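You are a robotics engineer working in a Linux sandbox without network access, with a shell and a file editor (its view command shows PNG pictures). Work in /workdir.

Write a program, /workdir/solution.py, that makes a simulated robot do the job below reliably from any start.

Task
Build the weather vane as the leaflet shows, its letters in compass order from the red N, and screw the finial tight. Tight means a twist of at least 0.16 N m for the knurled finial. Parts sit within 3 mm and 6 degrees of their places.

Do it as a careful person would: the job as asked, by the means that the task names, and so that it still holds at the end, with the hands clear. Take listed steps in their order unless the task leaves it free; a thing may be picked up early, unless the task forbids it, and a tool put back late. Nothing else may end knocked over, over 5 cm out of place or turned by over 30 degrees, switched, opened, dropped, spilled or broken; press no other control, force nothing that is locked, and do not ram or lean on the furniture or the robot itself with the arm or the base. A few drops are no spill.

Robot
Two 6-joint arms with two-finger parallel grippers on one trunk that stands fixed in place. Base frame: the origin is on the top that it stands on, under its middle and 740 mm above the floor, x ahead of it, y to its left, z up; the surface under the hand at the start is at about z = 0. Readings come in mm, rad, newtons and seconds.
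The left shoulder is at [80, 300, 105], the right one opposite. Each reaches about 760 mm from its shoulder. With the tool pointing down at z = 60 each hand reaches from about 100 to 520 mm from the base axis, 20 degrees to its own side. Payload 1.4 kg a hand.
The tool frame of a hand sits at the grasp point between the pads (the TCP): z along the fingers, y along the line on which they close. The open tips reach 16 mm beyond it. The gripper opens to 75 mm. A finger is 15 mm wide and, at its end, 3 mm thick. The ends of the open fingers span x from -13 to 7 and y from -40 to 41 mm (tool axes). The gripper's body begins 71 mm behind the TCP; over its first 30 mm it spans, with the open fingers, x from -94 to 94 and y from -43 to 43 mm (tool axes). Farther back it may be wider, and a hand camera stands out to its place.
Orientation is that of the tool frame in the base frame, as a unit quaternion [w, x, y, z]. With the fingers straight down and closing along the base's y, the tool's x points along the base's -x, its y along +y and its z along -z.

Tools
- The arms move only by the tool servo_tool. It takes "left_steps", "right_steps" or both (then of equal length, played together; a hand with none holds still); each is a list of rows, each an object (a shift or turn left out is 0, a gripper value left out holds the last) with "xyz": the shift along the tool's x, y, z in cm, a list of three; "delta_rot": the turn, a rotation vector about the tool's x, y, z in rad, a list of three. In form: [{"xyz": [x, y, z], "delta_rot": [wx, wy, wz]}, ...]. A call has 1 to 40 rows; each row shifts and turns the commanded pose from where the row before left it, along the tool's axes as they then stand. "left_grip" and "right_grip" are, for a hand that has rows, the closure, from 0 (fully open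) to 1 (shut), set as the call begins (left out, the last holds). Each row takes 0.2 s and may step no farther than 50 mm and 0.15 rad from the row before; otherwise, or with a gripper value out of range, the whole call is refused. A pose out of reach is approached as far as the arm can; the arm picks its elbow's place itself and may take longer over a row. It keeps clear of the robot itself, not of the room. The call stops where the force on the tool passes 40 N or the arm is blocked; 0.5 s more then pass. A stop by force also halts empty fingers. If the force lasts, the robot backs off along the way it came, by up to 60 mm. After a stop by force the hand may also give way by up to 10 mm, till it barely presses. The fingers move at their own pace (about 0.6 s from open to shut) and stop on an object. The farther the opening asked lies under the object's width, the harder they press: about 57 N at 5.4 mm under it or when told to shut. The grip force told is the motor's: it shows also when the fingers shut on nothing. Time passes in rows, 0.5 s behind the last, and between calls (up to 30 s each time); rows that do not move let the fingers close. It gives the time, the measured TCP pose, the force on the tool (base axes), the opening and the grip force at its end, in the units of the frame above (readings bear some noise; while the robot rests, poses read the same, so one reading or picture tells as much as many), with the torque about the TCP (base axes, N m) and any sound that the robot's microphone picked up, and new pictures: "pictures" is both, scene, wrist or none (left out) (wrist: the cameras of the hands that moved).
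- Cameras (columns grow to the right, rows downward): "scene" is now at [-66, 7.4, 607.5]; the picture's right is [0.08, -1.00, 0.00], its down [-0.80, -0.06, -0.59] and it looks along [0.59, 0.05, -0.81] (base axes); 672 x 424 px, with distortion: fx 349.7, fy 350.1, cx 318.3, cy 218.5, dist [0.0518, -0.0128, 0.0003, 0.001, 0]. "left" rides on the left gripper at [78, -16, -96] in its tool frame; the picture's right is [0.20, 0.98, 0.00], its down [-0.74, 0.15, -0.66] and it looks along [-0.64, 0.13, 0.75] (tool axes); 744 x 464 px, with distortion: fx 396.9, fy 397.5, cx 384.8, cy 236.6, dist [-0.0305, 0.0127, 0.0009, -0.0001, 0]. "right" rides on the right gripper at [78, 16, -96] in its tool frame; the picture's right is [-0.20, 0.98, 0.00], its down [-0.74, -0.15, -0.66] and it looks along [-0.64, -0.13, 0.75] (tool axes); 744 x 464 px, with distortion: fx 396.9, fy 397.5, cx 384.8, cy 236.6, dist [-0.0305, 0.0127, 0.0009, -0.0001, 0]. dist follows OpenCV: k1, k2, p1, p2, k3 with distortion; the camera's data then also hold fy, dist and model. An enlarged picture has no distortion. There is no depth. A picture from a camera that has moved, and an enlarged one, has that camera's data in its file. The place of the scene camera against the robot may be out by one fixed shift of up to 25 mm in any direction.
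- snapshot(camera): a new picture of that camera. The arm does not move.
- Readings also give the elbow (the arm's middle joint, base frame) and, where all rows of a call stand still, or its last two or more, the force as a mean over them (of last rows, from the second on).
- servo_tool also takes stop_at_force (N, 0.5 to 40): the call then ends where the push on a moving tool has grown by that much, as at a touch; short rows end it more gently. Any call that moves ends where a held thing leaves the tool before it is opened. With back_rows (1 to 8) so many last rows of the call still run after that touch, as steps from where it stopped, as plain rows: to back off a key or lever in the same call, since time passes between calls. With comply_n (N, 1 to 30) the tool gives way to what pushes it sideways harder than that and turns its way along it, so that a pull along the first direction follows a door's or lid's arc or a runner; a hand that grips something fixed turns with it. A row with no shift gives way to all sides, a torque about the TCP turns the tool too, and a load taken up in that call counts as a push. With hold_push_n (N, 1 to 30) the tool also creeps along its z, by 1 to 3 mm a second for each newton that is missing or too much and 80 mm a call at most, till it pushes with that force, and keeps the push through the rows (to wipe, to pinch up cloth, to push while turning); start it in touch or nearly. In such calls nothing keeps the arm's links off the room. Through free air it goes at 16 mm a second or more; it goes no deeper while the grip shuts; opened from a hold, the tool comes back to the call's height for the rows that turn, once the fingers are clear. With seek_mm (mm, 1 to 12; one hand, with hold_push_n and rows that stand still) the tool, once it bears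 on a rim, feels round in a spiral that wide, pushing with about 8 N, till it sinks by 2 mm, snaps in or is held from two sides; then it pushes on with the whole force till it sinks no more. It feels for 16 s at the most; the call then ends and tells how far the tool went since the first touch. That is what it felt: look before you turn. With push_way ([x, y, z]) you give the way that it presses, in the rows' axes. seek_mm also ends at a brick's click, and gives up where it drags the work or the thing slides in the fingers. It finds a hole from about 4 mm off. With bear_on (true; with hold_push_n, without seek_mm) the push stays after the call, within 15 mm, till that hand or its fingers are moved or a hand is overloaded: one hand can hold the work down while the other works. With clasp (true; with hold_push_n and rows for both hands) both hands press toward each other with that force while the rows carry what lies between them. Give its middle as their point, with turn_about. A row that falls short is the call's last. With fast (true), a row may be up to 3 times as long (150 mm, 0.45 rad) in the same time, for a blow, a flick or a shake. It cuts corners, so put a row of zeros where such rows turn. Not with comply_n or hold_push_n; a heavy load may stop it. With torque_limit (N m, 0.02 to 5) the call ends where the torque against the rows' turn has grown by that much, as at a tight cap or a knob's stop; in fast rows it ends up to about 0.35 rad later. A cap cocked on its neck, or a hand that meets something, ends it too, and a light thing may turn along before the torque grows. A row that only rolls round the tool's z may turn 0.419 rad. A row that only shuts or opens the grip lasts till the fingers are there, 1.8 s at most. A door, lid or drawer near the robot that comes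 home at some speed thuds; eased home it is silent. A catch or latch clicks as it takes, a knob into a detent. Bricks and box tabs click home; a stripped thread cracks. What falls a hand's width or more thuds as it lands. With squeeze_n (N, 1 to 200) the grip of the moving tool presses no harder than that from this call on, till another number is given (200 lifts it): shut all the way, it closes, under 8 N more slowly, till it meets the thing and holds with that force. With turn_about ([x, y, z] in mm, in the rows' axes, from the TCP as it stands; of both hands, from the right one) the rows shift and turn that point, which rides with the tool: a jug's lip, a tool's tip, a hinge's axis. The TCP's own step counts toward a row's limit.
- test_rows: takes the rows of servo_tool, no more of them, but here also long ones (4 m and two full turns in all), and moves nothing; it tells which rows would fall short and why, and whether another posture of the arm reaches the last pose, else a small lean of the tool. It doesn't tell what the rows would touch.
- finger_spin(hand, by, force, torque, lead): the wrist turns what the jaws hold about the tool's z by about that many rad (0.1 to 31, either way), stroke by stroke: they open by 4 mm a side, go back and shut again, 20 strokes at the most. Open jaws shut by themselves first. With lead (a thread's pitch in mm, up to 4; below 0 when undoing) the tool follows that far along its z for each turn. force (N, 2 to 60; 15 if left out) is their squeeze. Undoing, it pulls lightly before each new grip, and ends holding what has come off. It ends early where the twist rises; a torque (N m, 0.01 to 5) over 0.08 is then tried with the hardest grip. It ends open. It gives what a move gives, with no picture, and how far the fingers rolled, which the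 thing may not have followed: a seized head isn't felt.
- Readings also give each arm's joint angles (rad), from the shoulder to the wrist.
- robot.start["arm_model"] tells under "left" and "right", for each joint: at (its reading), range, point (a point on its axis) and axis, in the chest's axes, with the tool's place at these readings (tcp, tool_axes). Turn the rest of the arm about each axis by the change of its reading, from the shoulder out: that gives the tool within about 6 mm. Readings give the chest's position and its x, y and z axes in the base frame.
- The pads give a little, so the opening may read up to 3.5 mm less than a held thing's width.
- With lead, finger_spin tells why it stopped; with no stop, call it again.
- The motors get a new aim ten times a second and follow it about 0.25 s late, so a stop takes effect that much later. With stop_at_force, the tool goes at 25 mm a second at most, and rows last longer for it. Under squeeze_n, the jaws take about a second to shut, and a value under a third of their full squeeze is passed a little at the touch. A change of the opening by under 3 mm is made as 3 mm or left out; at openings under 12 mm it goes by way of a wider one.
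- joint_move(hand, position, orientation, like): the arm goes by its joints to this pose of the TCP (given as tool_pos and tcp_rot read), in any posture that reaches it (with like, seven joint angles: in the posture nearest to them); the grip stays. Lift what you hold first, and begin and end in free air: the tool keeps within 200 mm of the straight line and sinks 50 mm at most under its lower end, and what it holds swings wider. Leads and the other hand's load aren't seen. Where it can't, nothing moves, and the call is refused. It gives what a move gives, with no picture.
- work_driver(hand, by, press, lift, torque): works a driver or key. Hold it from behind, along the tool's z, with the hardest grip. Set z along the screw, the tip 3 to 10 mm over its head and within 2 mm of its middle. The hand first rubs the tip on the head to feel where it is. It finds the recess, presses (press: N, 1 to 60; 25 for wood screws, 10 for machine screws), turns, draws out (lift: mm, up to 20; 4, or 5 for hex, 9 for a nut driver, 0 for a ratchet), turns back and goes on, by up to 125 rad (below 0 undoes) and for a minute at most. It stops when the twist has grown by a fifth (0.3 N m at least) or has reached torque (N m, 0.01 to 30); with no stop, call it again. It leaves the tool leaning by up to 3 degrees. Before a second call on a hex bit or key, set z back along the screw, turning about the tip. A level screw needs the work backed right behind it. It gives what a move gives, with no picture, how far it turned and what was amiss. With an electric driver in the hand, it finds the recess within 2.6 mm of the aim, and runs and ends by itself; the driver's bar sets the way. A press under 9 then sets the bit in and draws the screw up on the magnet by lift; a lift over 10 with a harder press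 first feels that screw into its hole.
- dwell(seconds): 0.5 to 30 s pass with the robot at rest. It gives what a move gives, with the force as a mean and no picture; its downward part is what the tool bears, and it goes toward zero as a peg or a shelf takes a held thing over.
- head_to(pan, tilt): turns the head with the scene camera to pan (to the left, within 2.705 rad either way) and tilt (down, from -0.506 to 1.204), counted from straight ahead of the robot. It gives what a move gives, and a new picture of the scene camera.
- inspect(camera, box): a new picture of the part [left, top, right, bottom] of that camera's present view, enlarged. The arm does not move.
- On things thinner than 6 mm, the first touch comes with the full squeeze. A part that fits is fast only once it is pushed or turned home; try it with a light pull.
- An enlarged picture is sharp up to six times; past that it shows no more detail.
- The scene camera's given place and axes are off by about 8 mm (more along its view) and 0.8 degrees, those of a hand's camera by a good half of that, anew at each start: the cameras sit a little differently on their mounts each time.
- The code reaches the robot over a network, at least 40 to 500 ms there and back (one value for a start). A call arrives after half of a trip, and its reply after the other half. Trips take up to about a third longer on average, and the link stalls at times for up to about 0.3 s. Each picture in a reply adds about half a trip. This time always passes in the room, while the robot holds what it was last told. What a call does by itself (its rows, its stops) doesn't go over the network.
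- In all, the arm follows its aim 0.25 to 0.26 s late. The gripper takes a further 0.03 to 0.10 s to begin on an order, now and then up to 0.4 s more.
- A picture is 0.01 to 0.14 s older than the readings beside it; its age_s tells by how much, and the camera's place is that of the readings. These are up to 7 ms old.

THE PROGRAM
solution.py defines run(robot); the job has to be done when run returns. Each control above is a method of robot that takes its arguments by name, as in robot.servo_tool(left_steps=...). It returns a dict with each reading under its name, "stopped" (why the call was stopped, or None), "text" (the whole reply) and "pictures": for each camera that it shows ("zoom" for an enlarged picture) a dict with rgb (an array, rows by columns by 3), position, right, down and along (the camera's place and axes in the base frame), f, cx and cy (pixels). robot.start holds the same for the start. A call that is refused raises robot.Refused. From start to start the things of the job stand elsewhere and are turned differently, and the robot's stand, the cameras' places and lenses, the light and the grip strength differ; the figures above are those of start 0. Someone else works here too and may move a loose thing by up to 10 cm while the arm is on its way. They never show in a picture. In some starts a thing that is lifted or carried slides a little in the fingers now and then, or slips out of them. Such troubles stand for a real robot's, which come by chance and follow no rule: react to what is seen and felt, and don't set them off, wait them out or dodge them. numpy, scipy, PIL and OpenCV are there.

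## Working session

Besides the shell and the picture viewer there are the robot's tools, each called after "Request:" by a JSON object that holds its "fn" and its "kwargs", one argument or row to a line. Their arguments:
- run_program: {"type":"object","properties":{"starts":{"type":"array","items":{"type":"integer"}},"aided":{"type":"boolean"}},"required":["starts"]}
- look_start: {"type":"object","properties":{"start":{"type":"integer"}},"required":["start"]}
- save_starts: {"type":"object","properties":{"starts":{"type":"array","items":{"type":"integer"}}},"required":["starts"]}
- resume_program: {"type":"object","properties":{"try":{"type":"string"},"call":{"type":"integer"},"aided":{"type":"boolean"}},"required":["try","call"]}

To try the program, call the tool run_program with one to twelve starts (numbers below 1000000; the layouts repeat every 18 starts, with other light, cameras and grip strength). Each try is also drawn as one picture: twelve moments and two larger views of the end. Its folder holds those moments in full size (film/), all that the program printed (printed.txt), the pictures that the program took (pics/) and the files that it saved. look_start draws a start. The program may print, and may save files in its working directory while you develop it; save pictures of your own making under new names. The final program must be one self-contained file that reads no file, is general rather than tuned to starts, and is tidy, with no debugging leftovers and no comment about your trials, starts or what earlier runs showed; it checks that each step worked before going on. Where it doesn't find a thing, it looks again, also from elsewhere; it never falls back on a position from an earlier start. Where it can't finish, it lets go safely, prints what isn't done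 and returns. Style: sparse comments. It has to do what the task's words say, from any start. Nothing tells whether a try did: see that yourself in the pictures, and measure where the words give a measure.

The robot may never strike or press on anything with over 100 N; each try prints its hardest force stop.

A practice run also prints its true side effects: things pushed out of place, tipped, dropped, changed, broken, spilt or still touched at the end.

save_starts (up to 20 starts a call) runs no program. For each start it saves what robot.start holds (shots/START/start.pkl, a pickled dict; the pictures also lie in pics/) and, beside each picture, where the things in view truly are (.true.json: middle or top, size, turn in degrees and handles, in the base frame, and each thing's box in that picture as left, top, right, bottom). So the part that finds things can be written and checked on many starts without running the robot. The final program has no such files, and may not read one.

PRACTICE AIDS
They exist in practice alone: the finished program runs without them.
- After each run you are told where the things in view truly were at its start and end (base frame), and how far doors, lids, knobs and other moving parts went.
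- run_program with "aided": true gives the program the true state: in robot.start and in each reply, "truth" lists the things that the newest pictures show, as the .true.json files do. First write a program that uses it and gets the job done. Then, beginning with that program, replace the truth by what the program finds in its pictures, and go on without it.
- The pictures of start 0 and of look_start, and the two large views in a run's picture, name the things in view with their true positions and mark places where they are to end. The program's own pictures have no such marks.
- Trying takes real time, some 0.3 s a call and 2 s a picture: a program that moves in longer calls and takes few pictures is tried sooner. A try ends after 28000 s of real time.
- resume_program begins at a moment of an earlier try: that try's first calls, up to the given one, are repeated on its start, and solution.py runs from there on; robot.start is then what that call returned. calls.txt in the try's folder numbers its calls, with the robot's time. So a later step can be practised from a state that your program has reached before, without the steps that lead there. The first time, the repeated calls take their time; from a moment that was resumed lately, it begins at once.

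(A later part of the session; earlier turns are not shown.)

View /tmp/m.png

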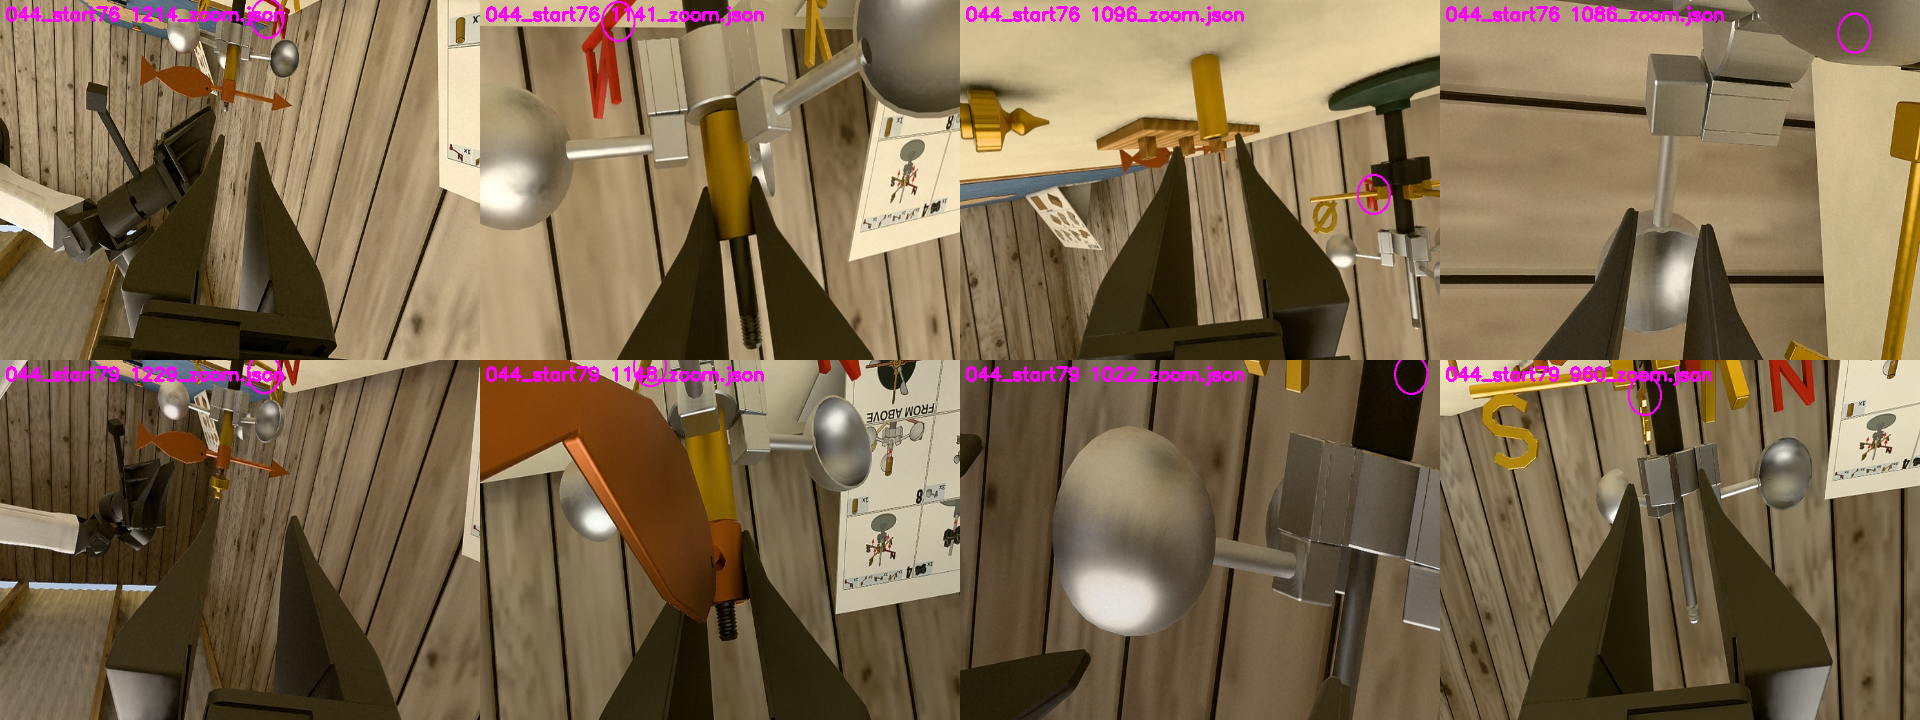

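```bash
cd /workdir; cat build.sh; cp solution.py /tmp/dev_solution.py; ./build.sh final; cp solution.py /tmp/final.py; ./build.sh; wc /tmp/final.py; sed -n 1,470p /tmp/final.py
```

```text
#!/bin/bash
cd /workdir
if [ "$1" = final ]; then cat src/*.py | grep -v '#dbg$' > solution.py; else cat src/*.py dev/hooks.py "$@" > solution.py; fi
  3058  20177 157448 /tmp/final.py
"""Builds the weather vane: sleeves, hubs, letters, cups and fish go onto the mast, then the finial is screwed tight."""
import itertools
import math
from collections import Counter

import numpy as np
import cv2
from scipy import ndimage
from scipy.spatial import ConvexHull, cKDTree
from scipy.spatial.transform import Rotation as Rot

EX, EY, EZ = np.eye(3)
PI, DEG = math.pi, math.pi / 180
SIDE = {'left': 1.0, 'right': -1.0}


# ---------------------------------------------------------------- geometry (poses are 4x4, singly or in stacks)

def vec(*a):
    return np.array(a, float)


def norm(v):
    return float(np.linalg.norm(v))


def unit(v):
    v = np.asarray(v, float)
    return v / (np.linalg.norm(v, axis=-1, keepdims=True) + 1e-12)


def wrap(a, period=2 * PI):
    return (a + period / 2) % period - period / 2


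def rot(v):
    return cv2.Rodrigues(np.asarray(v, float).reshape(3, 1))[0]


def rotvec(R):
    return Rot.from_matrix(R).as_rotvec()


def spin(axis, a):
    R, i, j = np.zeros(np.shape(a) + (3, 3)), (axis + 1) % 3, (axis + 2) % 3
    R[..., axis, axis] = 1
    R[..., i, i] = R[..., j, j] = np.cos(a)
    R[..., j, i] = np.sin(a)
    R[..., i, j] = -R[..., j, i]
    return R


def rx(a):
    return spin(0, a)


def ry(a):
    return spin(1, a)


def rz(a):
    return spin(2, a)


def pose(p=(0, 0, 0), R=np.eye(3)):
    T = np.zeros(np.broadcast_shapes(np.shape(p)[:-1], np.shape(R)[:-2]) + (4, 4))
    T[..., :3, :3], T[..., :3, 3], T[..., 3, 3] = R, p, 1
    return T


def inv(T):
    R = np.swapaxes(T[..., :3, :3], -1, -2)
    return pose(-(R @ T[..., :3, 3:])[..., 0], R)


def apply(T, P):
    if T.ndim == 2:
        return np.asarray(P, float) @ T[:3, :3].T + T[:3, 3]
    return np.asarray(P, float) @ np.swapaxes(T[:, :3, :3], 1, 2) + T[:, None, :3, 3]


def shifted(T, d):
    return pose(T[..., :3, 3] + d, T[..., :3, :3])


def backed(T, distance):
    return T @ pose((0, 0, -distance))


def turning(R, about):
    return pose(about - R @ about, R)


def tool_rot(azimuth, lean=0.0, roll=0.0):
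    """Fingers down, swung out by lean toward azimuth, then rolled about their own axis."""
    return rz(azimuth) @ ry(PI - lean) @ rz(roll)


def heading(v):
    return np.arctan2(v[..., 1], v[..., 0])


def between(A, B, n):
    """n + 1 poses on the straight way from A to B."""
    t = np.linspace(0, 1, n + 1)[:, None]
    R = A[:3, :3] @ Rot.from_rotvec(t * rotvec(A[:3, :3].T @ B[:3, :3])).as_matrix()
    return pose(A[:3, 3] + t * (B[:3, 3] - A[:3, 3]), R)


def apart(A, B):
    return norm(A[:3, 3] - B[:3, 3]), norm(rotvec(A[:3, :3].T @ B[:3, :3]))


def offset(A, B):
    """The shift and the turn that lead from A to B."""
    return np.concatenate([(B - A)[..., :3, 3], rotvec(B[..., :3, :3] @ np.swapaxes(A[..., :3, :3], -1, -2))], -1)


def grid(*axes):
    return [a.ravel() for a in np.meshgrid(*axes, indexing='ij')]


# ---------------------------------------------------------------- arm kinematics

BASE = {hand: vec(60, 300 * s, 0) for hand, s in SIDE.items()}
SHOULDER_R, SHOULDER_Z = 20.0, 104.9
UPPER, FORE, FORE_BEND, WRIST = 264.05, 252.25, 0.2400, 73.9
TCP_IN_WRIST = vec(44.0, 0.0, 166.35)
Q_LOW = vec(-2.583, -1.536, FORE_BEND + 0.2, -1.536, -1.536, -2.059)
Q_HIGH = vec(2.583, 2.059, 3.054, 1.536, 1.536, 2.059)


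def arm_points(arm, q):
    """Shoulder, elbow, wrist pitch joint, the wrist's pose before its yaw and roll, and the tool's pose."""
    q0, q1, q2, q3, q4, q5 = np.moveaxis(q, -1, 0)
    A = rz(q0)
    s = arm.base + A @ vec(SHOULDER_R, 0, SHOULDER_Z)
    e = s + (A @ ry(q1))[..., 2] * UPPER
    w = e + (A @ ry(q1 + q2 - FORE_BEND))[..., 2] * FORE
    H = A @ ry(q1 + q2 + q3)
    c = w + H[..., 2] * WRIST
    R = H @ rx(q4) @ rz(q5)
    return s, e, w, pose(c, H), pose(c + R @ TCP_IN_WRIST, R)


def fk(arm, q):
    return arm_points(arm, q)[4]


def ik(arm, T):
    """Joint angles; a pose out of reach gets an elbow angle beyond its range."""
    R = T[..., :3, :3]
    c = T[..., :3, 3] - R @ TCP_IN_WRIST - arm.base
    q0 = heading(c)
    M = rz(-q0) @ R
    pitch = wrap(np.arctan2(M[..., 0, 2], M[..., 2, 2]) - 2.6) + 2.6
    r = np.hypot(c[..., 0], c[..., 1]) - SHOULDER_R - WRIST * np.sin(pitch)
    z = c[..., 2] - SHOULDER_Z - WRIST * np.cos(pitch)
    b = np.arccos(np.clip((r * r + z * z - UPPER ** 2 - FORE ** 2) / (2 * UPPER * FORE), -1, 1))
    q1 = np.arctan2(r, z) - np.arctan2(FORE * np.sin(b), UPPER + FORE * np.cos(b))
    q2 = b + FORE_BEND
    q4 = -np.arcsin(np.clip(M[..., 1, 2], -1, 1))
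    return np.stack([q0, q1, q2, pitch - q1 - q2, q4, np.arctan2(M[..., 1, 0], M[..., 1, 1])], -1)


def in_range(q):
    return np.clip(q, Q_LOW + 0.003, Q_HIGH - 0.003)


def joint_margin(q):
    """Angle to the nearest joint limit; near the wrist's lock and the base's axis it counts for less."""
    margin = np.minimum(q - Q_LOW, Q_HIGH - q).min(-1)
    pitch = q[..., 1:4].sum(-1)
    out = SHOULDER_R + UPPER * np.sin(q[..., 1]) + FORE * np.sin(q[..., 1] + q[..., 2] - FORE_BEND) + WRIST * np.sin(pitch)
    return np.minimum(np.minimum(margin, 1.3 - abs(q[..., 4])), (out - 40) / 300)


# ---------------------------------------------------------------- solids

class Piece:
    """A convex piece: its planes, and its edges with the normals on either side."""

    def __init__(self, points):
        points = np.asarray(points, float)
        hull = ConvexHull(points)
        self.points = points[hull.vertices]
        self.planes = hull.equations[np.unique(np.round(hull.equations, 4), axis=0, return_index=True)[1]]
        self.centre = (self.points.min(0) + self.points.max(0)) / 2
        self.radius = float(np.linalg.norm(self.points - self.centre, axis=1).max())
        f, k = np.nonzero(hull.neighbors > np.arange(len(hull.simplices))[:, None])
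        na, nb = hull.equations[f, :3], hull.equations[hull.neighbors[f, k], :3]
        bent = (na * nb).sum(1) < 0.99995
        a, b = points[hull.simplices[f, (k + 1) % 3]], points[hull.simplices[f, (k + 2) % 3]]
        self.edges = a[bent], b[bent], na[bent], nb[bent]

    def depth(self, P):
        return (P @ self.planes[:, :3].T + self.planes[:, 3]).max(1)


def box(centre, size, R=np.eye(3)):
    corners = np.array([(x, y, z) for x in (-1, 1) for y in (-1, 1) for z in (-1, 1)]) * size / 2
    return Piece(corners @ R.T + centre)


def ring(r, z, n):
    a = np.arange(n) * 2 * PI / n
    r = r * (1 + 0.25 * (PI / n) ** 2)
    return np.c_[r * np.cos(a), r * np.sin(a), np.full(n, float(z))]


def lathe(profile, n=32, T=np.eye(4)):
    return Piece(apply(T, np.vstack([ring(r, z, n) for r, z in profile])))


def rod(x0, x1, z, r):
    return lathe([(r, x0), (r, x1)], 20, pose((0, 0, z), ry(PI / 2)))


def plate(outline, thick):
    return Piece([(x, y, z) for x, z in outline for y in (-thick / 2, thick / 2)])


def stroke(a, b, width, thick):
    a, b = vec(*a), vec(*b)
    t = unit(b - a)
    n = vec(-t[1], t[0]) * width / 2
    return plate([a - n, a + n, b + n, b - n], thick)


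# weights on the logarithms of red, green and blue that make a colour stand out
DARK, COOL, WARM = (-0.4, -0.4, -0.4), (-5.0, 0.0, 5.0), (3.0, 0.0, -3.0)
TONES = {'dark': DARK, 'steel': COOL, 'green': COOL, 'paper': COOL, 'brass': WARM, 'copper': WARM, 'red': WARM, 'wood': WARM}


class Solid:
    """Convex pieces, plus outlines (points, normal) drawn on their faces, such as the mouths of holes."""

    def __init__(self, pieces, marks=(), step=1.2, tone=DARK):
        self.pieces, self.tone = pieces, tone
        self.points = np.vstack([p.points for p in pieces])
        self.centre = (self.points.min(0) + self.points.max(0)) / 2
        self.radius = float(np.linalg.norm(self.points - self.centre, axis=1).max())
        sets = [p.edges + (np.full(len(p.edges[0]), i),) for i, p in enumerate(pieces)]
        for loop, n in marks:
            loop = np.asarray(loop, float)
            owner = int(np.argmin([abs(p.depth(loop).max()) for p in pieces]))
            n = np.broadcast_to(n, loop.shape)
            sets.append((loop, np.roll(loop, 1, 0), n, n, np.full(len(loop), owner)))
        a, b, na, nb, owner = (np.concatenate(x) for x in zip(*sets))
        length = np.linalg.norm(b - a, axis=1)
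        count = np.maximum(1, np.round(length / step)).astype(int)
        e = np.repeat(np.arange(len(a)), count)
        s = (np.arange(len(e)) - np.repeat(np.cumsum(count) - count, count) + 0.5) / count[e]
        P = a[e] + (b - a)[e] * s[:, None]
        keep = np.ones(len(P), bool)
        for i, p in enumerate(pieces):
            keep &= (owner[e] == i) | (p.depth(P) > 0.05)
        e = e[keep]
        self.P, self.tangent = P[keep], ((b - a) / length[:, None])[e]
        self.na, self.nb, self.owner, self.length = na[e], nb[e], owner[e], (length / count)[e]
        bend = (self.na * self.nb).sum(1)
        self.sharp = (bend < 0.75) | (bend > 0.99999)
        self.exact = np.ones(len(e), bool)
        self.da, self.db = (self.na * self.P).sum(1), (self.nb * self.P).sum(1)

    def edges_from(self, eye):
        """Indices of the edge points that face an eye, and which of them lie on the outline."""
        fa, fb = self.na @ eye > self.da, self.nb @ eye > self.db
        rim = fa != fb
        i = np.nonzero((rim | (self.sharp & fa)) & self.exact)[0]
        return i, rim[i]

    def hides(self, eye, P, owner=None, grow=-0.05):
        hidden = np.zeros(len(P), bool)
        D = eye - P
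        dd = (D * D).sum(1)

        def near(c, r):
            t = np.clip(((c - P) * D).sum(1) / dd, 0, 1)
            return ((P + D * t[:, None] - c) ** 2).sum(1) < (r + max(grow, 0)) ** 2

        if not near(self.centre, self.radius).any():
            return hidden
        for k, p in enumerate(self.pieces):
            test = near(p.centre, p.radius) & ~hidden
            if owner is not None:
                test &= owner != k
            i = np.nonzero(test)[0]
            if len(i):
                out = P[i] @ p.planes[:, :3].T + p.planes[:, 3] - grow
                rate = D[i] @ p.planes[:, :3].T + 1e-9
                t = -out / rate
                hidden[i] = np.where(rate < 0, t, 0).max(1) < np.where(rate > 0, t, 1).min(1)
        return hidden


# ---------------------------------------------------------------- the parts (mm; origin on the bore or peg, at the seat)

MAST_TOP, COLLAR, BORE = 252.0, 30.0, 4.4
HUB_HEIGHT, SOCKET_R, PEG = 22.0, 21.3, 18.0
RACK_SEATS = [vec(-20, y, 32) for y in (-96, -32, 32, 96)]


def drum(r, z0, z1, bevel=0.6, n=40):
    return lathe([(r - bevel, z0), (r, z0 + bevel), (r, z1 - bevel), (r - bevel, z1)], n)


def square(centre, width):
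    return np.array([(-1, -1, 0), (1, -1, 0), (1, 1, 0), (-1, 1, 0)]) * width / 2 + centre


def beads(a, b, r):
    """Balls (x, y, z, radius) along a line: the shape that is kept clear of."""
    n = int(norm(vec(*b) - a) / max(r, 4.0)) + 2
    return np.c_[np.linspace(a, b, n), np.full(n, float(r))]


def bore_marks(height):
    return [(ring(BORE, height, 24), EZ), (ring(BORE, 0, 24), -EZ)]


def pegged(width):
    peg = Piece([(x * w, y * w, z) for x in (-1, 1) for y in (-1, 1) for w, z in ((4, 0), (4, 2 - PEG), (2.5, -PEG))])
    return [box((0, 0, 7), vec(width, width, 14)), peg], [beads((0, 0, 6.5), (0, 0, 7.5), 7.5), beads((0, 0, -4), (0, 0, -14), 4.6)]


class Kind:
    def __init__(self, name, colour, pieces, balls, marks=(), step=1.2):
        self.name, self.colour = name, colour
        self.solid = Solid(pieces, marks, step, TONES[colour])
        self.balls = np.vstack(balls).astype(float)


def make_sleeve(name, colour, height):
    return Kind(name, colour, [drum(9, 0, height)], [beads((0, 0, 8), (0, 0, height - 8), 9.5)], bore_marks(height))


def make_hub(name, colour, ways):
    turns = [rz(k * 2 * PI / ways) for k in range(ways)]
    pieces = [drum(14.5, 0, HUB_HEIGHT)] + [box(R @ vec(SOCKET_R, 0, 11), vec(14.6, 14.6, HUB_HEIGHT), R) for R in turns]
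    marks = bore_marks(HUB_HEIGHT) + [(square(vec(SOCKET_R, 0, HUB_HEIGHT), 8.7) @ R.T, EZ) for R in turns]
    balls = [beads(R @ vec(r, 0, 7), R @ vec(r, 0, 15), 8.3) for R in turns for r in (7, SOCKET_R)]
    return Kind(name, colour, pieces, balls, marks)


def make_letter(name, colour, *lines):
    pieces, balls = pegged(12.6)
    pieces.append(rod(6.3, 85, 7, 3))
    balls.append(beads((10, 0, 7), (82, 0, 7), 3))
    for line in lines:
        for a, b in zip(line, line[1:]):
            pieces.append(stroke(a, b, 5, 4))
            balls.append(beads((a[0], 0, a[1]), (b[0], 0, b[1]), 2.8))
    return Kind(name, colour, pieces, balls)


def make_cup():
    pieces, balls = pegged(12.3)
    bowl = pose((56.8, 3, 7), rx(PI / 2))
    pieces += [rod(6.1, 36.3, 7, 3), lathe([(21 * math.cos(a), 21 * math.sin(a)) for a in np.linspace(0, 1.5, 9)], 32, bowl)]
    balls += [beads((9, 0, 7), (36, 0, 7), 3), [(56.8, -6, 7, 12)],
              np.c_[apply(bowl, ring(16.5, 4, 14)), np.full(14, 5)], np.c_[apply(bowl, ring(11, 11, 8)), np.full(8, 5.5)]]
    return Kind('wind cup', 'steel', pieces, balls, [(apply(bowl, ring(19.9, 0, 40)), EY)])


def make_fish():
    def both(points):
        return [(x, 13 + s * z) for x, z in points for s in (1, -1)]

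    pieces = [drum(10, 0, 26), rod(-24, 77, 13, 3), plate(both([(77, 12), (106, 0.1)]), 5),
              plate(both([(-23.5, 3), (-31, 11), (-53, 18), (-79.5, 14), (-104, 2.7)]), 1.8),
              plate(both([(-104, 2.7), (-124, 17)]), 1.8)]
    balls = [beads((0, 0, 8), (0, 0, 18), 10.5), beads((-120, 0, 13), (-13, 0, 13), 3), beads((13, 0, 13), (103, 0, 13), 3)]
    for s in (1, -1):
        for line in ([(-32, 8), (-53, 15), (-79, 11), (-97, 3)], [(-111, 4), (-122, 14)], [(79, 9), (95, 2)]):
            balls += [beads((a[0], 0, 13 + s * a[1]), (b[0], 0, 13 + s * b[1]), 3) for a, b in zip(line, line[1:])]
    return Kind('fish pointer', 'copper', pieces, balls, bore_marks(26), 1.6)


def make_finial():
    pieces = [drum(8, 0, 5, 0.5, 32), lathe([(13.4, 5.4), (14, 6), (14, 15.8), (13.4, 16.4), (5, 19)], 40),
              lathe([(5, 19), (3.2, 22.3)], 20), lathe([(3.2, 22.3), (6.1, 25), (6.7, 27), (6, 29), (2.8, 34.2)], 20),
              lathe([(2.8, 34.2), (0.9, 42)], 12)]
    balls = [np.c_[ring(8.5, 11, 10), np.full(10, 6)], [(0, 0, 7, 8), (0, 0, 27, 7), (0, 0, 34, 3), (0, 0, 39, 3)]]
    return Kind('finial', 'brass', pieces, balls, [(ring(4.3, 0, 24), -EZ)], 1.0)


def make_foot():
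    pieces = [lathe([(68, 3), (68, 10.8), (66.8, 12), (17, 21.6)], 96), lathe([(17, 21.6), (17, COLLAR)], 40),
              lathe([(4, COLLAR), (4, 241), (3.8, 250.2), (2.6, MAST_TOP)], 24)]
    thread = [(ring(r, z, 24), unit(ring(1, 0, 24))) for r, z in ((4, 241.1), (3.8, 250.1))]
    balls = [np.c_[ring(r, z, n), np.full(n, 9)] for r, z, n in ((61, 6, 36), (45, 8, 24), (30, 11, 16), (10, 22, 6))]
    return Kind('foot', 'green', pieces, balls + [beads((0, 0, COLLAR), (0, 0, MAST_TOP - 3), 4.2)], thread * 2, 2.0)


def make_rack(name, seats, posts):
    pieces = [box((0, 0, 6), vec(100, 250, 12))] + [box((x, y, 22), vec(14.6, 14.6, 20)) for x, y, _ in seats]
    balls = [beads((x, -119, 5.5), (x, 119, 5.5), 7.5) for x in np.linspace(-44, 44, 11)]
    balls += [beads((x, y, 17), (x, y, 25), 8.3) for x, y, _ in seats]
    for x, y in posts:
        pieces += [lathe(profile, 20, pose((x, y, 0))) for profile in ([(10, 12), (10, 22)], [(3.7, 22), (3.7, 44)])]
        balls += [[(x, y, 15, 11)], beads((x, y, 26), (x, y, 41), 4)]
    return Kind(name, 'wood', pieces, balls, [(square(seat, 8.7), EZ) for seat in seats] * 2, 2.5)


def make_leaflet():
    lean = pose(R=ry(30 * DEG))
    balls = [beads(apply(lean, (6, -205, z)), apply(lean, (6, 205, z)), 10) for z in np.arange(6, 297, 14)]
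    balls += [beads(apply(lean, (8, y, z)), (150, y, z * 0.866), 12) for y in (-198, 198) for z in np.arange(12, 290, 18)]
    balls += [beads((0, y, 0), (150, y, 0), 16) for y in (-202, 202)]
    border = apply(lean, [(0, -202, 10), (0, 202, 10), (0, 202, 262), (0, -202, 262)])
    return Kind('leaflet', 'paper', [box(apply(lean, (1, 0, 149.5)), vec(2, 419, 297), lean[:3, :3])], balls, [(border, -lean[:3, 0])], 4)


def make_base_plate():
    rim = [ring(9.3, z, 16) + (25.2 * s, 90 * t, 0) for s in (1, -1) for t in (1, -1) for z in (0.8, 1)]
    return Solid([Piece(np.vstack(rim))], [(ring(2.7, 1, 12) + (19.5, y, 0), EZ) for y in (-89.7, -49.7, 49.7, 89.7)])


S_HALF = [(10.5, 11), (4.4, 15.5), (-3.7, 15.5), (-10, 12), (-11, 6.5), (-7.5, 2)]
LONG_SLEEVE, BRASS_SLEEVE = make_sleeve('long sleeve', 'dark', 50), make_sleeve('brass sleeve', 'brass', 40)
HUB4, HUB3 = make_hub('four-way hub', 'dark', 4), make_hub('three-way hub', 'steel', 3)
CUP, FISH, FINIAL, FOOT = make_cup(), make_fish(), make_finial(), make_foot()
LETTER_RACK, CUP_RACK = make_rack('letter rack', RACK_SEATS, []), make_rack('cup rack', [vec(-20, y, 32) for y in (-100, -34, 32)], [(20, 103)])
STACK = LONG_SLEEVE, HUB4, LONG_SLEEVE, HUB3, BRASS_SLEEVE, FISH, FINIAL
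SEATS, WAYS = COLLAR + np.cumsum([0, 50, HUB_HEIGHT, 50, HUB_HEIGHT, 40, 27.5]), {HUB4: 4, HUB3: 3}
ROUND = LONG_SLEEVE, BRASS_SLEEVE, FINIAL
LEAFLET, BASE_PLATE = make_leaflet(), make_base_plate()
# clockwise as seen from above
LETTERS = [make_letter('north letter', 'red', [(57.7, 44.6), (57.7, 11.8), (82.3, 44.6), (82.3, 11.8)]),
           make_letter('east letter', 'brass', [(67.7 + 11.8 * math.cos(a), 28 + 16 * math.sin(a)) for a in np.arange(13) * PI / 6],
                       [(53.4, 10.8), (82, 45.2)]),
           make_letter('south letter', 'brass', [(69 + x, 28.3 + z) for x, z in S_HALF + [(-x, -z) for x, z in S_HALF[::-1]]]),
           make_letter('west letter', 'brass', [(55.2, 44.6), (68.7, 12.2), (82.2, 44.6)])]
PARTS = [*STACK, *LETTERS, CUP, CUP, CUP]


def tipped(*ups):
    """Attitudes that bring these directions of a part to the top."""
    return [Rot.align_vectors([EZ], [unit(up)])[0].as_matrix() for up in ups]


def any_way_up(n):
    z, a = (np.arange(n) + 0.5) * 2 / n - 1, np.arange(n) * 2.39996
    return tipped(*np.c_[np.sqrt(1 - z * z) * np.cos(a), np.sqrt(1 - z * z) * np.sin(a), z])


def rolled(slopes, n):
    """Attitudes of a long part with its x at some slopes, rolled any way about that."""
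    return tipped(*[(x, math.cos(a), math.sin(a)) for x in slopes for a in np.arange(n) * 2 * PI / n])


# how each kind comes to rest on the table, how it may lean on other things, and the turn after which it looks the same
for kinds, rests, leans, period in (
        ([LONG_SLEEVE, BRASS_SLEEVE], tipped(EZ, EX), tipped((1, 0, 0.4)), PI),
        ([HUB4], tipped(EZ), any_way_up(60)[26:], PI / 2),
        ([HUB3], tipped(EZ), any_way_up(60)[26:], 2 * PI / 3),
        ([CUP], tipped((0.2, 1, 0), (-0.04, -1, 0)), rolled((-0.35, -0.1, 0.15, 0.4), 20), 2 * PI),
        ([FISH], tipped((0.04, 0, 1), (0.04, 0, -1), (0.07, 1, 0), (0.07, -1, 0)), rolled((-0.17, 0, 0.17), 12), 2 * PI),
        ([FINIAL], tipped(EX, EZ), tipped((1, 0, -0.5), (1, 0, 0.5), (1, 0, 1)), 2 * PI),
        (LETTERS, tipped(EY, -EY), rolled((-0.35, 0, 0.35), 18), 2 * PI),
        ([LETTER_RACK, CUP_RACK, FOOT, LEAFLET], tipped(EZ), [], 2 * PI)):
    for kind in kinds:
        kind.rests, kind.leans, kind.period = rests, leans, period


# ---------------------------------------------------------------- the robot's own shape, and clearance

def make_finger(side):
    """From sections (z, x of the sloping edge, y of the inner face, y of the back), tip first."""
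```

```bash
sed -n 470,930p /tmp/final.py
```

```text
    """From sections (z, x of the sloping edge, y of the inner face, y of the back), tip first."""
    def slab(*sections):
        return Piece([(x, side * y, z) for z, back, inner, outer in sections for x in (back, 6.7) for y in (inner, outer)])

    tip, knee, waist = (16, -5.4, 0, 2.9), (-9.6, -27.3, 0.6, 7.4), (-37, -51, 2.7, 18.6)
    heel = Piece([(x, side * y, z) for x, z in ((-51, -37), (-93, -51), (-93, -62), (-51, -62)) for y in (3, 19 if z > -40 else 27)])
    solid = Solid([slab(tip, knee), slab(knee, waist), slab(waist, (-52, -51, 3, 27), (-62, -51, 3, 27)), heel])
    solid.sharp[:], solid.exact = False, solid.P[:, 2] > -30
    return solid


def make_body(side):
    lens = pose((78, -16 * side, -96), np.c_[unit((0.2 * side, 0.98, 0)), unit((-0.74, 0.15 * side, -0.66)), unit((-0.64, 0.13 * side, 0.75))])
    return Solid([box((-46, 0, -75.5), vec(104, 100, 27)), lathe([(30, -166), (30, -89)], 12, pose((-44, 0, 0))),
                  box((-82, 0, -100), vec(24, 34, 26)), box(apply(lens, (0, 0, -12)), vec(25, 25, 25), lens[:3, :3]),
                  Piece([(x, y + d, z + e) for x, y, z in ((-18, 0, -120), (80, -17 * side, -108)) for d in (-7, 7) for e in (-7, 7)])],
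                 step=50)


class Field:
    """Distance from a solid, sampled on a grid."""

    def __init__(self, solid, cell, pad):
        self.low, self.cell = solid.points.min(0) - pad, cell
        self.shape = ((solid.points.max(0) + pad - self.low) / cell).astype(int)
        inside = np.zeros(self.shape, bool)
        for p in solid.pieces:
            a, b = (((x - self.low) / cell).astype(int) for x in (p.points.min(0), p.points.max(0) + 2 * cell))
            cells = np.stack(grid(*map(np.arange, a, b)), 1)
            inside[tuple(cells[p.depth(cells * cell + self.low) < 0.3 * cell].T)] = True
        self.values = ((ndimage.distance_transform_edt(~inside) - ndimage.distance_transform_edt(inside)) * cell).astype(np.float32)

    def at(self, x, y, z):
        i = [np.clip((v - low) / self.cell + 0.5, 0, n - 1).astype(int) for v, low, n in zip((x, y, z), self.low, self.shape)]
        return self.values[tuple(i)]


FINGERS = {s: make_finger(s) for s in (1, -1)}
BODIES = {hand: make_body(s) for hand, s in SIDE.items()}
FINGER_FIELD, BODY_FIELD = Field(FINGERS[1], 1.0, 45), Field(BODIES['left'], 2.0, 50)
POLE = beads((0, 0, 0), (-50, 0, 620), 50)
FAR = 35.0
COLUMNS = np.vstack([beads(base + 20 * EZ, base + 110 * EZ, 52) for base in BASE.values()])


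def hand_gaps(P, opening, side=1.0):
    """Distances of points, given in tool axes, from the fingers and from the hand's body."""
    x, y, z = P[..., 0], P[..., 1], P[..., 2]
    return FINGER_FIELD.at(x, abs(y) - opening / 2, z), BODY_FIELD.at(x, y * side, z)


def arm_balls(arm, Q):
    """Centres and radii of balls that cover the links (the first eleven) and the hand."""
    s, e, w, H, T = arm_points(arm, Q)
    t = np.linspace(0, 1, 5)[1:, None]
    wrist = apply(H, [(0, 0, 0), (-55, 0, 0), (0, 0, -40)])
    palm = apply(T, [(-44, 0, -125), (-20, 0, -65), (-70, 0, -70), (0, 0, -5), (85, -17 * SIDE[arm.hand], -104), (35, 0, -112)])
    centres = np.concatenate([s[:, None] + (e - s)[:, None] * t, e[:, None] + (w - e)[:, None] * t, wrist, palm], 1)
    return centres, vec(52, 52, 52, 60, 58, 52, 48, 48, 40, 52, 42, 45, 66, 62, 45, 24, 30)


class Obstacles:
    """Small balls on the table, big balls for the rest of the robot, and the wall."""

    def __init__(self, small, big, wall):
        self.small, self.big, self.wall = small, big, wall
        self.tree = cKDTree(small[:, :3])

    def nearest(self, P):
        d, i = self.tree.query(P, 3, distance_upper_bound=100)
        return (d - np.append(self.small[:, 3], 0)[i]).min(-1)

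    def of_load(self, balls, poses):
        """Gap between a part at each pose and the other things."""
        return np.minimum(FAR, (self.nearest(apply(poses, balls[:, :3])) - balls[:, 3]).min(1))

    def of_arm(self, arm, Q, opening, load=None):
        """Gap around the arm at each posture; load holds the balls of a carried part, in tool axes."""
        if len(Q) > 150:
            openings = np.broadcast_to(opening, len(Q))
            return np.concatenate([self.of_arm(arm, Q[k:k + 150], openings[k:k + 150], load) for k in range(0, len(Q), 150)])
        if not len(Q):
            return np.zeros(0)
        T, opening = fk(arm, Q), np.broadcast_to(opening, len(Q))[:, None]
        centres, radii = arm_balls(arm, Q)
        links = centres[:, :11]
        gaps = [self.nearest(links) - radii[:11] - 5, links[..., 2] - radii[:11], self.wall - centres[..., 0] - radii,
                ball_gaps(centres, radii, self.big), body_gaps(arm, Q, opening),
                apply(T, BODIES[arm.hand].points)[..., 2] - 3]
        for s, finger in FINGERS.items():
            gaps.append(apply(T, finger.points)[..., 2] + s * opening / 2 * T[:, 2, 1:2] + 1 + np.minimum(finger.points[:, 2], 0) / 25)
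        middle = apply(T, [(0, 0, -75)])[:, 0]
        near = self.small[((self.small[:, :3] > middle.min(0) - 160) & (self.small[:, :3] < middle.max(0) + 160)).all(1)]
        if len(near):
            fingers, body = hand_gaps(apply(inv(T), near[:, :3]), opening, SIDE[arm.hand])
            gaps.append(np.minimum(fingers, body - 2.5) - near[:, 3])
        if load is not None:
            P = apply(T, load[:, :3])
            gaps += [self.nearest(P) - load[:, 3], P[..., 2] - load[:, 3], self.wall - P[..., 0],
                     ball_gaps(P, load[:, 3], np.vstack([self.big, COLUMNS]))]
        return np.minimum(FAR, np.min([g.min(1) for g in gaps], 0))


def ball_gaps(centres, radii, balls):
    return (np.linalg.norm(centres[:, :, None] - balls[:, :3], axis=3) - balls[:, 3]).min(2) - radii


def from_line(P, a, b):
    P, d = P - a[..., None, :], (b - a)[..., None, :]
    return np.linalg.norm(P - d * np.clip((P * d).sum(-1) / (d * d).sum(-1), 0, 1)[..., None], axis=-1)


def body_gaps(arm, Q, opening):
    """How much nearer the robot would let a hand come to its own upper arm and to the bases."""
    shoulder, elbow, _, _, T = arm_points(arm, Q)
    gaps = np.full((len(Q), 1), FAR)
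    near = np.min([np.linalg.norm(T[:, :2, 3] - base[:2], axis=1) for base in BASE.values()], 0) < 300
    if near.any():
        lens = BODIES[arm.hand].pieces[3].points
        finger = vec((7, 3, 16), (-5, 3, 16), (7, 7, -10), (-27, 7, -10), (7, 18, -37), (-51, 18, -37), (-93, 27, -51))
        body = np.stack(grid((-98, -46, 6), (-50, 0, 50), (-62, -89)), 1)
        P = [apply(T[near], finger * (1, s, 1)) + s * (opening[near] / 2 * T[near, :3, 1])[:, None] for s in (1, -1)]
        P = np.concatenate(P + [apply(T[near], np.vstack([body, lens]))], 1)
        limit = np.r_[np.full(P.shape[1] - len(lens), 52), np.full(len(lens), 44)]
        lines = [from_line(P, shoulder[near], elbow[near]) - limit]
        for base in BASE.values():
            lines += [from_line(P, base, base + 100 * EZ) - limit - 16, from_line(P, base - 85 * EY, base + 85 * EY) - 52]
        gaps[near, 0] = np.min(lines, (0, 2))
    return gaps


JOINT_LEVER = vec(500, 500, 400, 260, 220, 130)


def joint_line(a, b, step=14.0):
    return np.linspace(a, b, int(norm((b - a) * JOINT_LEVER) / step) + 2)


def find_path(arm, goal, obstacles, opening, load=None):
    """Postures that take an arm to goal and keep well clear, leaving and entering narrow places straight; None if there are none."""
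    start = arm.q

    def gaps(Q):
        return obstacles.of_arm(arm, Q, opening, load)

    def way_out(q):
        T, best = fk(arm, q), (gaps(q[None])[0] + 3, q)
        for back, up in ((45, 0), (30, 30), (0, 45), (80, 0), (55, 55), (0, 90)):
            Q = joint_line(q, ik(arm, shifted(backed(T, back), up * EZ)))
            gap = gaps(Q)
            if best[0] < 22 and arm.margin(Q[-1]) > 0.06 and gap.min() > gap[0] - 2 and gap[-1] > best[0]:
                best = gap[-1], Q[-1]
        return best[1]

    path = find_way(arm, way_out(start), way_out(goal), gaps) if norm(goal - start) > 0.25 else None
    return [start, *path, goal] if path else find_way(arm, start, goal, gaps)


def find_way(arm, start, goal, gaps):
    """Joins two postures, straight or by one or two waypoints."""
    ends = np.array([start, goal])
    end_gaps, end_places = gaps(ends), fk(arm, ends)[:, :3, 3]

    def free(a, b, margin):
        Q = joint_line(a, b)
        away = np.linalg.norm(fk(arm, Q)[:, None, :3, 3] - end_places, axis=2)
        need = np.minimum(margin, (end_gaps - 3 + 0.1 * away).min(1))
        return all((gaps(Q[k::4]) >= need[k::4]).all() for k in (2, 0, 1, 3))

    rng = np.random.default_rng(0)
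    for margin in (24, 14):
        if free(start, goal, margin):
            return [start, goal]
        t = rng.uniform(0, 1, (500, 1))
        via = start + t * (goal - start) + rng.normal(0, 1, (500, 6)) * rng.uniform(0.05, 0.6, (500, 1))
        via -= rng.uniform(0, 0.6, (500, 1)) * vec(0, 1, 0.3, -0.6, 0, 0)
        via = via[arm.margin(via) > 0.09]
        via = via[gaps(via) >= margin]
        via = via[np.argsort(sum(np.linalg.norm((via - q) * JOINT_LEVER, axis=1) for q in ends))]
        outward, inward = [], []
        for q in np.vstack([via[:40], via[40::4]]):
            first, last = free(start, q, margin), free(q, goal, margin)
            if first and last:
                return [start, q, goal]
            for a, b in ([(q, b) for b in inward[:5]] if first else [(a, q) for a in outward[:5]] if last else []):
                if free(a, b, margin):
                    return [start, a, b, goal]
            outward += [q] * first
            inward += [q] * last
    return None


# ---------------------------------------------------------------- fitting solids to pictures

CONTRAST = 0.4


class Frame:
    """A pose relative to a parent. With sigma (mm, then degrees; the parent's axes) a fit may move it."""

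    def __init__(self, T, parent=None, sigma=None, solid=None):
        self.T, self.parent, self.solid = T, parent, solid
        self.expect(T, sigma)

    def expect(self, T, sigma):
        self.mean = T
        self.sigma = None if sigma is None else np.r_[sigma[:3], np.radians(sigma[3:])]

    def chain(self):
        return [self] + (self.parent.chain() if self.parent else [])

    def world(self):
        return self.parent.world() @ self.T if self.parent else self.T


class View:
    """An undistorted picture, the frame of its camera, and the things that may block its sight."""

    def __init__(self, rgb, f, centre, frame, blockers=(), inner=0.5):
        self.rgb, self.f, self.centre, self.frame = rgb, f, np.asarray(centre, float), frame
        self.blockers, self.inner = list(blockers), inner
        self.size = vec(rgb.shape[1], rgb.shape[0])
        self.smooth = cv2.GaussianBlur(rgb.astype(np.float32), (0, 0), 0.8)
        fine = np.linalg.norm(np.diff(self.smooth[::4], axis=1), axis=2)
        self.floor = max(1.2, 2.5 * float(np.median(fine)))
        self.maps = {}

    def pixels(self, C):
        return C[..., :2] / np.maximum(C[..., 2:], 1.0) * self.f + self.centre

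    def project(self, P):
        return self.pixels(apply(inv(self.frame.world()), P))

    def ray(self, u):
        T = self.frame.world()
        return T[:3, 3], unit(np.insert((np.asarray(u) - self.centre) / self.f, 2, 1.0, -1)) @ T[:3, :3].T

    def on_level(self, u, z):
        o, d = self.ray(u)
        return o + d * (z - o[2]) / d[..., 2:]

    def inside(self, u, border=3):
        return ((u >= border) & (u < self.size - border)).all(-1)

    def edge_maps(self, scale):
        """Edge strength in eight directions, shrunk by scale and spread by a pixel."""
        if scale not in self.maps:
            small = cv2.resize(self.smooth, None, fx=1 / scale, fy=1 / scale, interpolation=cv2.INTER_AREA)
            gx, gy = cv2.Sobel(small, cv2.CV_32F, 1, 0) / 8, cv2.Sobel(small, cv2.CV_32F, 0, 1) / 8
            xx, xy, yy = (gx * gx).sum(2), (gx * gy).sum(2), (gy * gy).sum(2)
            g = np.sqrt(xx + yy)
            angle = 0.5 * np.arctan2(2 * xy, xx - yy)
            ridge = np.clip(g / (cv2.GaussianBlur(g, (0, 0), 2.0) + 0.5 * self.floor) - 0.7, 0, 1)
            strength = ridge * g / (g + 1.5 * self.floor)
            maps = [cv2.GaussianBlur(cv2.dilate(strength * np.cos(angle - k * PI / 8) ** 8, np.ones((2, 2))),
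                                     (0, 0), 0.7) for k in range(8)]
            self.maps[scale] = np.stack(maps).astype(np.float32)
        return self.maps[scale]

    def tone_map(self, tone, scale):
        if (tone, scale) not in self.maps:
            small = cv2.resize(self.smooth, None, fx=1 / scale, fy=1 / scale, interpolation=cv2.INTER_AREA)
            self.maps[tone, scale] = cv2.dilate(np.log(small + 8) @ np.float32(tone), np.ones((3, 3)))[None]
        return self.maps[tone, scale]


def patches(maps, layer, cells, reach):
    """The values of layered maps within reach of some cells."""
    _, h, w = maps.shape
    c, d = np.round(cells).astype(int), np.arange(-reach, reach + 1)
    x, y = np.clip(c[:, :1] + d, 0, w - 1), np.clip(c[:, 1:] + d, 0, h - 1)
    return maps.ravel()[(layer * h + y)[:, :, None] * w + x[:, None, :]]


class Outline:
    """The edge points of one body that one view can see."""

    def __init__(self, view, body, others=(), most=500, self_hiding=True):
        solid, W, cam = body.solid, body.world(), view.frame.world()
        M = inv(cam) @ W
        eye = inv(M)[:3, 3]
        i, rim = solid.edges_from(eye)
        C = apply(M, solid.P[i])
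        u = view.pixels(C)
        t = view.pixels(C + solid.tangent[i] @ M[:3, :3].T * 0.1) - u
        span = np.linalg.norm(t, axis=1) * np.maximum(C[:, 2], 1.0) / view.f * 10
        k = np.nonzero(view.inside(u) & (C[:, 2] > 20) & (span > 0.3))[0]
        share = max(1.0, len(k) / most)
        k = k[(np.arange(int(len(k) / share)) * share).astype(int)]
        self.whole = float((solid.length[i[k]] * span[k]).sum()) * share
        if self_hiding and len(k):
            k = k[~solid.hides(eye, solid.P[i[k]], solid.owner[i[k]])]
        for other, grow in [(b, 0.2) for b in others if b is not body] + view.blockers:
            if len(k) and other is not body:
                O = inv(other.world())
                k = k[~other.solid.hides(apply(O, cam[:3, 3]), apply(O @ W, solid.P[i[k]]), grow=grow)]
        self.view, self.body = view, body
        self.P, self.u, self.rim = solid.P[i[k]], u[k], rim[k]
        t = t[k] / np.linalg.norm(t[k], axis=1)[:, None]
        self.normal = np.c_[-t[:, 1], t[:, 0]]
        outward = view.pixels(C[k] + (solid.na + solid.nb)[i[k]] @ M[:3, :3].T * 0.1) - self.u
        self.normal[(outward * self.normal).sum(1) < 0] *= -1
        self.mm = C[k, 2] / view.f
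        self.weight = solid.length[i[k]] * span[k] * share * np.where(self.rim, 1.0, view.inner)
        self.shift = np.zeros(2)

    def scores(self, scale, reach):
        """How well the outline lies on edges, for every shift of up to reach cells either way."""
        sectors = np.round(heading(self.normal) / (PI / 8)).astype(int) % 8
        found = patches(self.view.edge_maps(scale), sectors[:, None], (self.u + 0.5) / scale, reach)
        return np.tensordot(self.weight.astype(np.float32), found, 1)

    def contrasts(self, scale, reach):
        """How well the body's colour stands out inside the outline, for every shift of up to reach cells either way."""
        cells = (self.view.project(apply(self.body.world(), self.P[self.rim])) + 0.5) / scale - 0.5
        step = (self.normal * np.maximum(3.0 / self.mm / scale, 2.0)[:, None])[self.rim]
        inner, outer = (patches(self.view.tone_map(self.body.solid.tone, scale), 0, cells + side * step, reach) for side in (-1, 1))
        return np.tensordot(self.weight[self.rim].astype(np.float32), np.clip(inner - outer, -0.5, 1), 1)

    def match(self, reach_mm):
        """Finds for each point the likeliest edge along its normal."""
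        view, n = self.view, self.normal
        if not len(n):
            self.target, self.found = np.zeros(0), np.zeros(0)
            return
        reach = max(2.0, reach_mm / float(np.median(self.mm)))
        s = np.arange(-math.ceil(reach) - 2, math.ceil(reach) + 3, dtype=np.float32)
        t = np.c_[n[:, 1], -n[:, 0]]
        line = (self.u + self.shift)[:, None] + n[:, None] * s[:, None]

        def colours(side):
            grid = (line + t[:, None] * side).astype(np.float32)
            return cv2.remap(view.smooth, grid[..., 0], grid[..., 1], cv2.INTER_LINEAR, borderMode=cv2.BORDER_REPLICATE)

        a, b, c = colours(-1.5), colours(0.0), colours(1.5)
        mean = (a + b + c) / 3
        g = np.linalg.norm(mean[:, 2:] - mean[:, :-2], axis=2) / 2
        across = np.linalg.norm(a - c, axis=2)[:, 2:-2] / 3
        lo, mid, hi = g[:, :-2], g[:, 1:-1], g[:, 2:]
        peak = (mid >= lo) & (mid > hi) & (mid > view.floor) & (across < 0.55 * mid + 0.3 * view.floor)
        worth = peak * mid / (mid + 4 * view.floor) * np.exp(-(s[2:-2] / reach) ** 2)
        r, j = np.arange(len(n)), worth.argmax(1)
        lo, mid, hi = lo[r, j], mid[r, j], hi[r, j]
        fine = np.clip(0.5 * (lo - hi) / np.minimum(lo - 2 * mid + hi, -1e-6), -0.5, 0.5)
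        self.target = ((self.u + self.shift) * n).sum(1) + s[2:-2][j] + fine
        self.found = peak[r, j] * mid / (mid + 1.5 * view.floor)

    def misses(self):
        """Distances (mm) from the matched edges, with the points and their gradients in the world."""
        cam = self.view.frame.world()
        X = apply(self.body.world(), self.P)
        C = apply(inv(cam), X)
        r = ((self.view.pixels(C) * self.normal).sum(1) - self.target) * self.mm
        g = np.c_[self.normal, -(self.normal * C[:, :2]).sum(1) / C[:, 2]]
        return r, X, g @ cam[:3, :3].T

    def support(self):
        """The share of the outline that lies on an edge."""
        if not len(self.P):
            return 0.0
        r = self.misses()[0]
        good = (self.found > 0) * np.exp(-(r / (0.3 + 0.9 * self.mm)) ** 4)
        return float((good * self.weight).sum() / self.weight.sum())


class Fit:
    """Moves the free frames till the edges of the bodies lie on the edges in the views."""

    def __init__(self, views, bodies, search=0.0, reaches=(2.5, 1.8, 1.2, 0.8, 0.6), most=500, pairs=None, others=(), loose=None):
        self.before = {frame: frame.T for frame in loose or {}}
        for frame in self.before:
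            frame.expect(frame.T, loose[frame])
        self.pairs = pairs or [(v, b) for v in views for b in bodies]
        frames = [f for v, b in self.pairs for f in v.frame.chain() + b.chain() if f.sigma is not None]
        self.frames = list(dict.fromkeys(frames))
        for k, reach in enumerate(reaches):
            self.outlines = [Outline(v, b, list(bodies) + list(others), most) for v, b in self.pairs]
            if k == 0 and search:
                self.find_shifts(search)
            for o in self.outlines:
                o.match(reach)
            if k == 0 and search:
                self.step(None)
            for _ in range(3):
                self.step(reach)
        for frame in self.before:
            frame.expect(frame.T, None)

    def undo(self):
        for frame, T in self.before.items():
            frame.T = T

    def find_shifts(self, search):
        """Bodies that can only move together against a camera are looked for together."""
        groups = {}
        for o in self.outlines:
            if len(o.P) > 5:
                apart = set(o.view.frame.chain()) ^ set(o.body.chain())
                loose = frozenset(f for f in apart if f.sigma is not None and f.sigma[:3].max() > 1.5)
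                if loose:
                    groups.setdefault((o.view, loose), []).append(o)
        for group in groups.values():
            mm = float(np.median(np.concatenate([o.mm for o in group])))
            scale = int(np.clip(round(max(0.55, search / 25) / mm), 1, 6))
            reach = max(2, int(search / mm / scale))
            d = np.arange(-reach, reach + 1)
            total = sum(o.scores(scale, reach) + CONTRAST * o.contrasts(scale, reach) for o in group)
            total *= 1 - 0.12 * (d ** 2 + d[:, None] ** 2) / reach ** 2
            y, x = np.unravel_index(total.argmax(), total.shape)
            for o in group:
                o.shift = vec(d[x], d[y]) * scale

    def step(self, reach):
        n = 6 * len(self.frames)
        H, b = np.zeros((n, n)), np.zeros(n)
        worlds = [f.world() for f in self.frames]
        for o in self.outlines:
            if not len(o.P):
                continue
            r, X, g = o.misses()
            w = o.weight * o.found / 12.0 / (0.1 ** 2 + (0.35 * o.mm) ** 2)
            if reach:
                w = w / (1 + (r / (0.25 * reach + 0.4 * o.mm)) ** 2) ** 2
            J = np.zeros((len(r), n))
            for k, (f, W) in enumerate(zip(self.frames, worlds)):
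                sign = (f in o.body.chain()) - (f in o.view.frame.chain())
                if sign:
                    J[:, 6 * k:6 * k + 3] = sign * g @ W[:3, :3]
                    J[:, 6 * k + 3:6 * k + 6] = sign * np.cross(X - W[:3, 3], g) @ W[:3, :3]
            H += J.T @ (J * w[:, None])
            b += J.T @ (w * r)
        for k, f in enumerate(self.frames):
            A = np.kron(np.eye(2), f.T[:3, :3]) / f.sigma[:, None]
            H[6 * k:6 * k + 6, 6 * k:6 * k + 6] += A.T @ A
            b[6 * k:6 * k + 6] += A.T @ (offset(f.mean, f.T) / f.sigma)
        if n:
            d = -np.linalg.solve(H, b)
            for k, f in enumerate(self.frames):
                f.T = f.T @ pose(d[6 * k:6 * k + 3], rot(d[6 * k + 3:6 * k + 6]))

    def chosen(self, bodies, view):
        return [o for o in self.outlines if (not bodies or o.body in bodies) and view in (None, o.view)]

    def support(self, *bodies, view=None):
        """The share of the outlines, of some bodies or of all, that lies on edges."""
        return sum(o.support() * o.weight.sum() for o in self.chosen(bodies, view)) / max(self.seen(*bodies, view=view), 1e-9)

    def contrast(self, *bodies, view=None):
        return sum(o.contrasts(2, 0).item() for o in self.chosen(bodies, view)) / max(self.seen(*bodies, view=view), 1e-9)

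    def crosswise(self, *bodies):
        """Length (mm) of outline that runs across the main direction of the rest."""
        return np.linalg.eigvalsh(sum(o.normal.T @ (o.normal * o.weight[:, None]) for o in self.chosen(bodies, None)))[0]

    def seen(self, *bodies, view=None):
        """Length (mm) of outline in sight."""
        return sum(o.weight.sum() for o in self.chosen(bodies, view))


# ---------------------------------------------------------------- driving the robot
```

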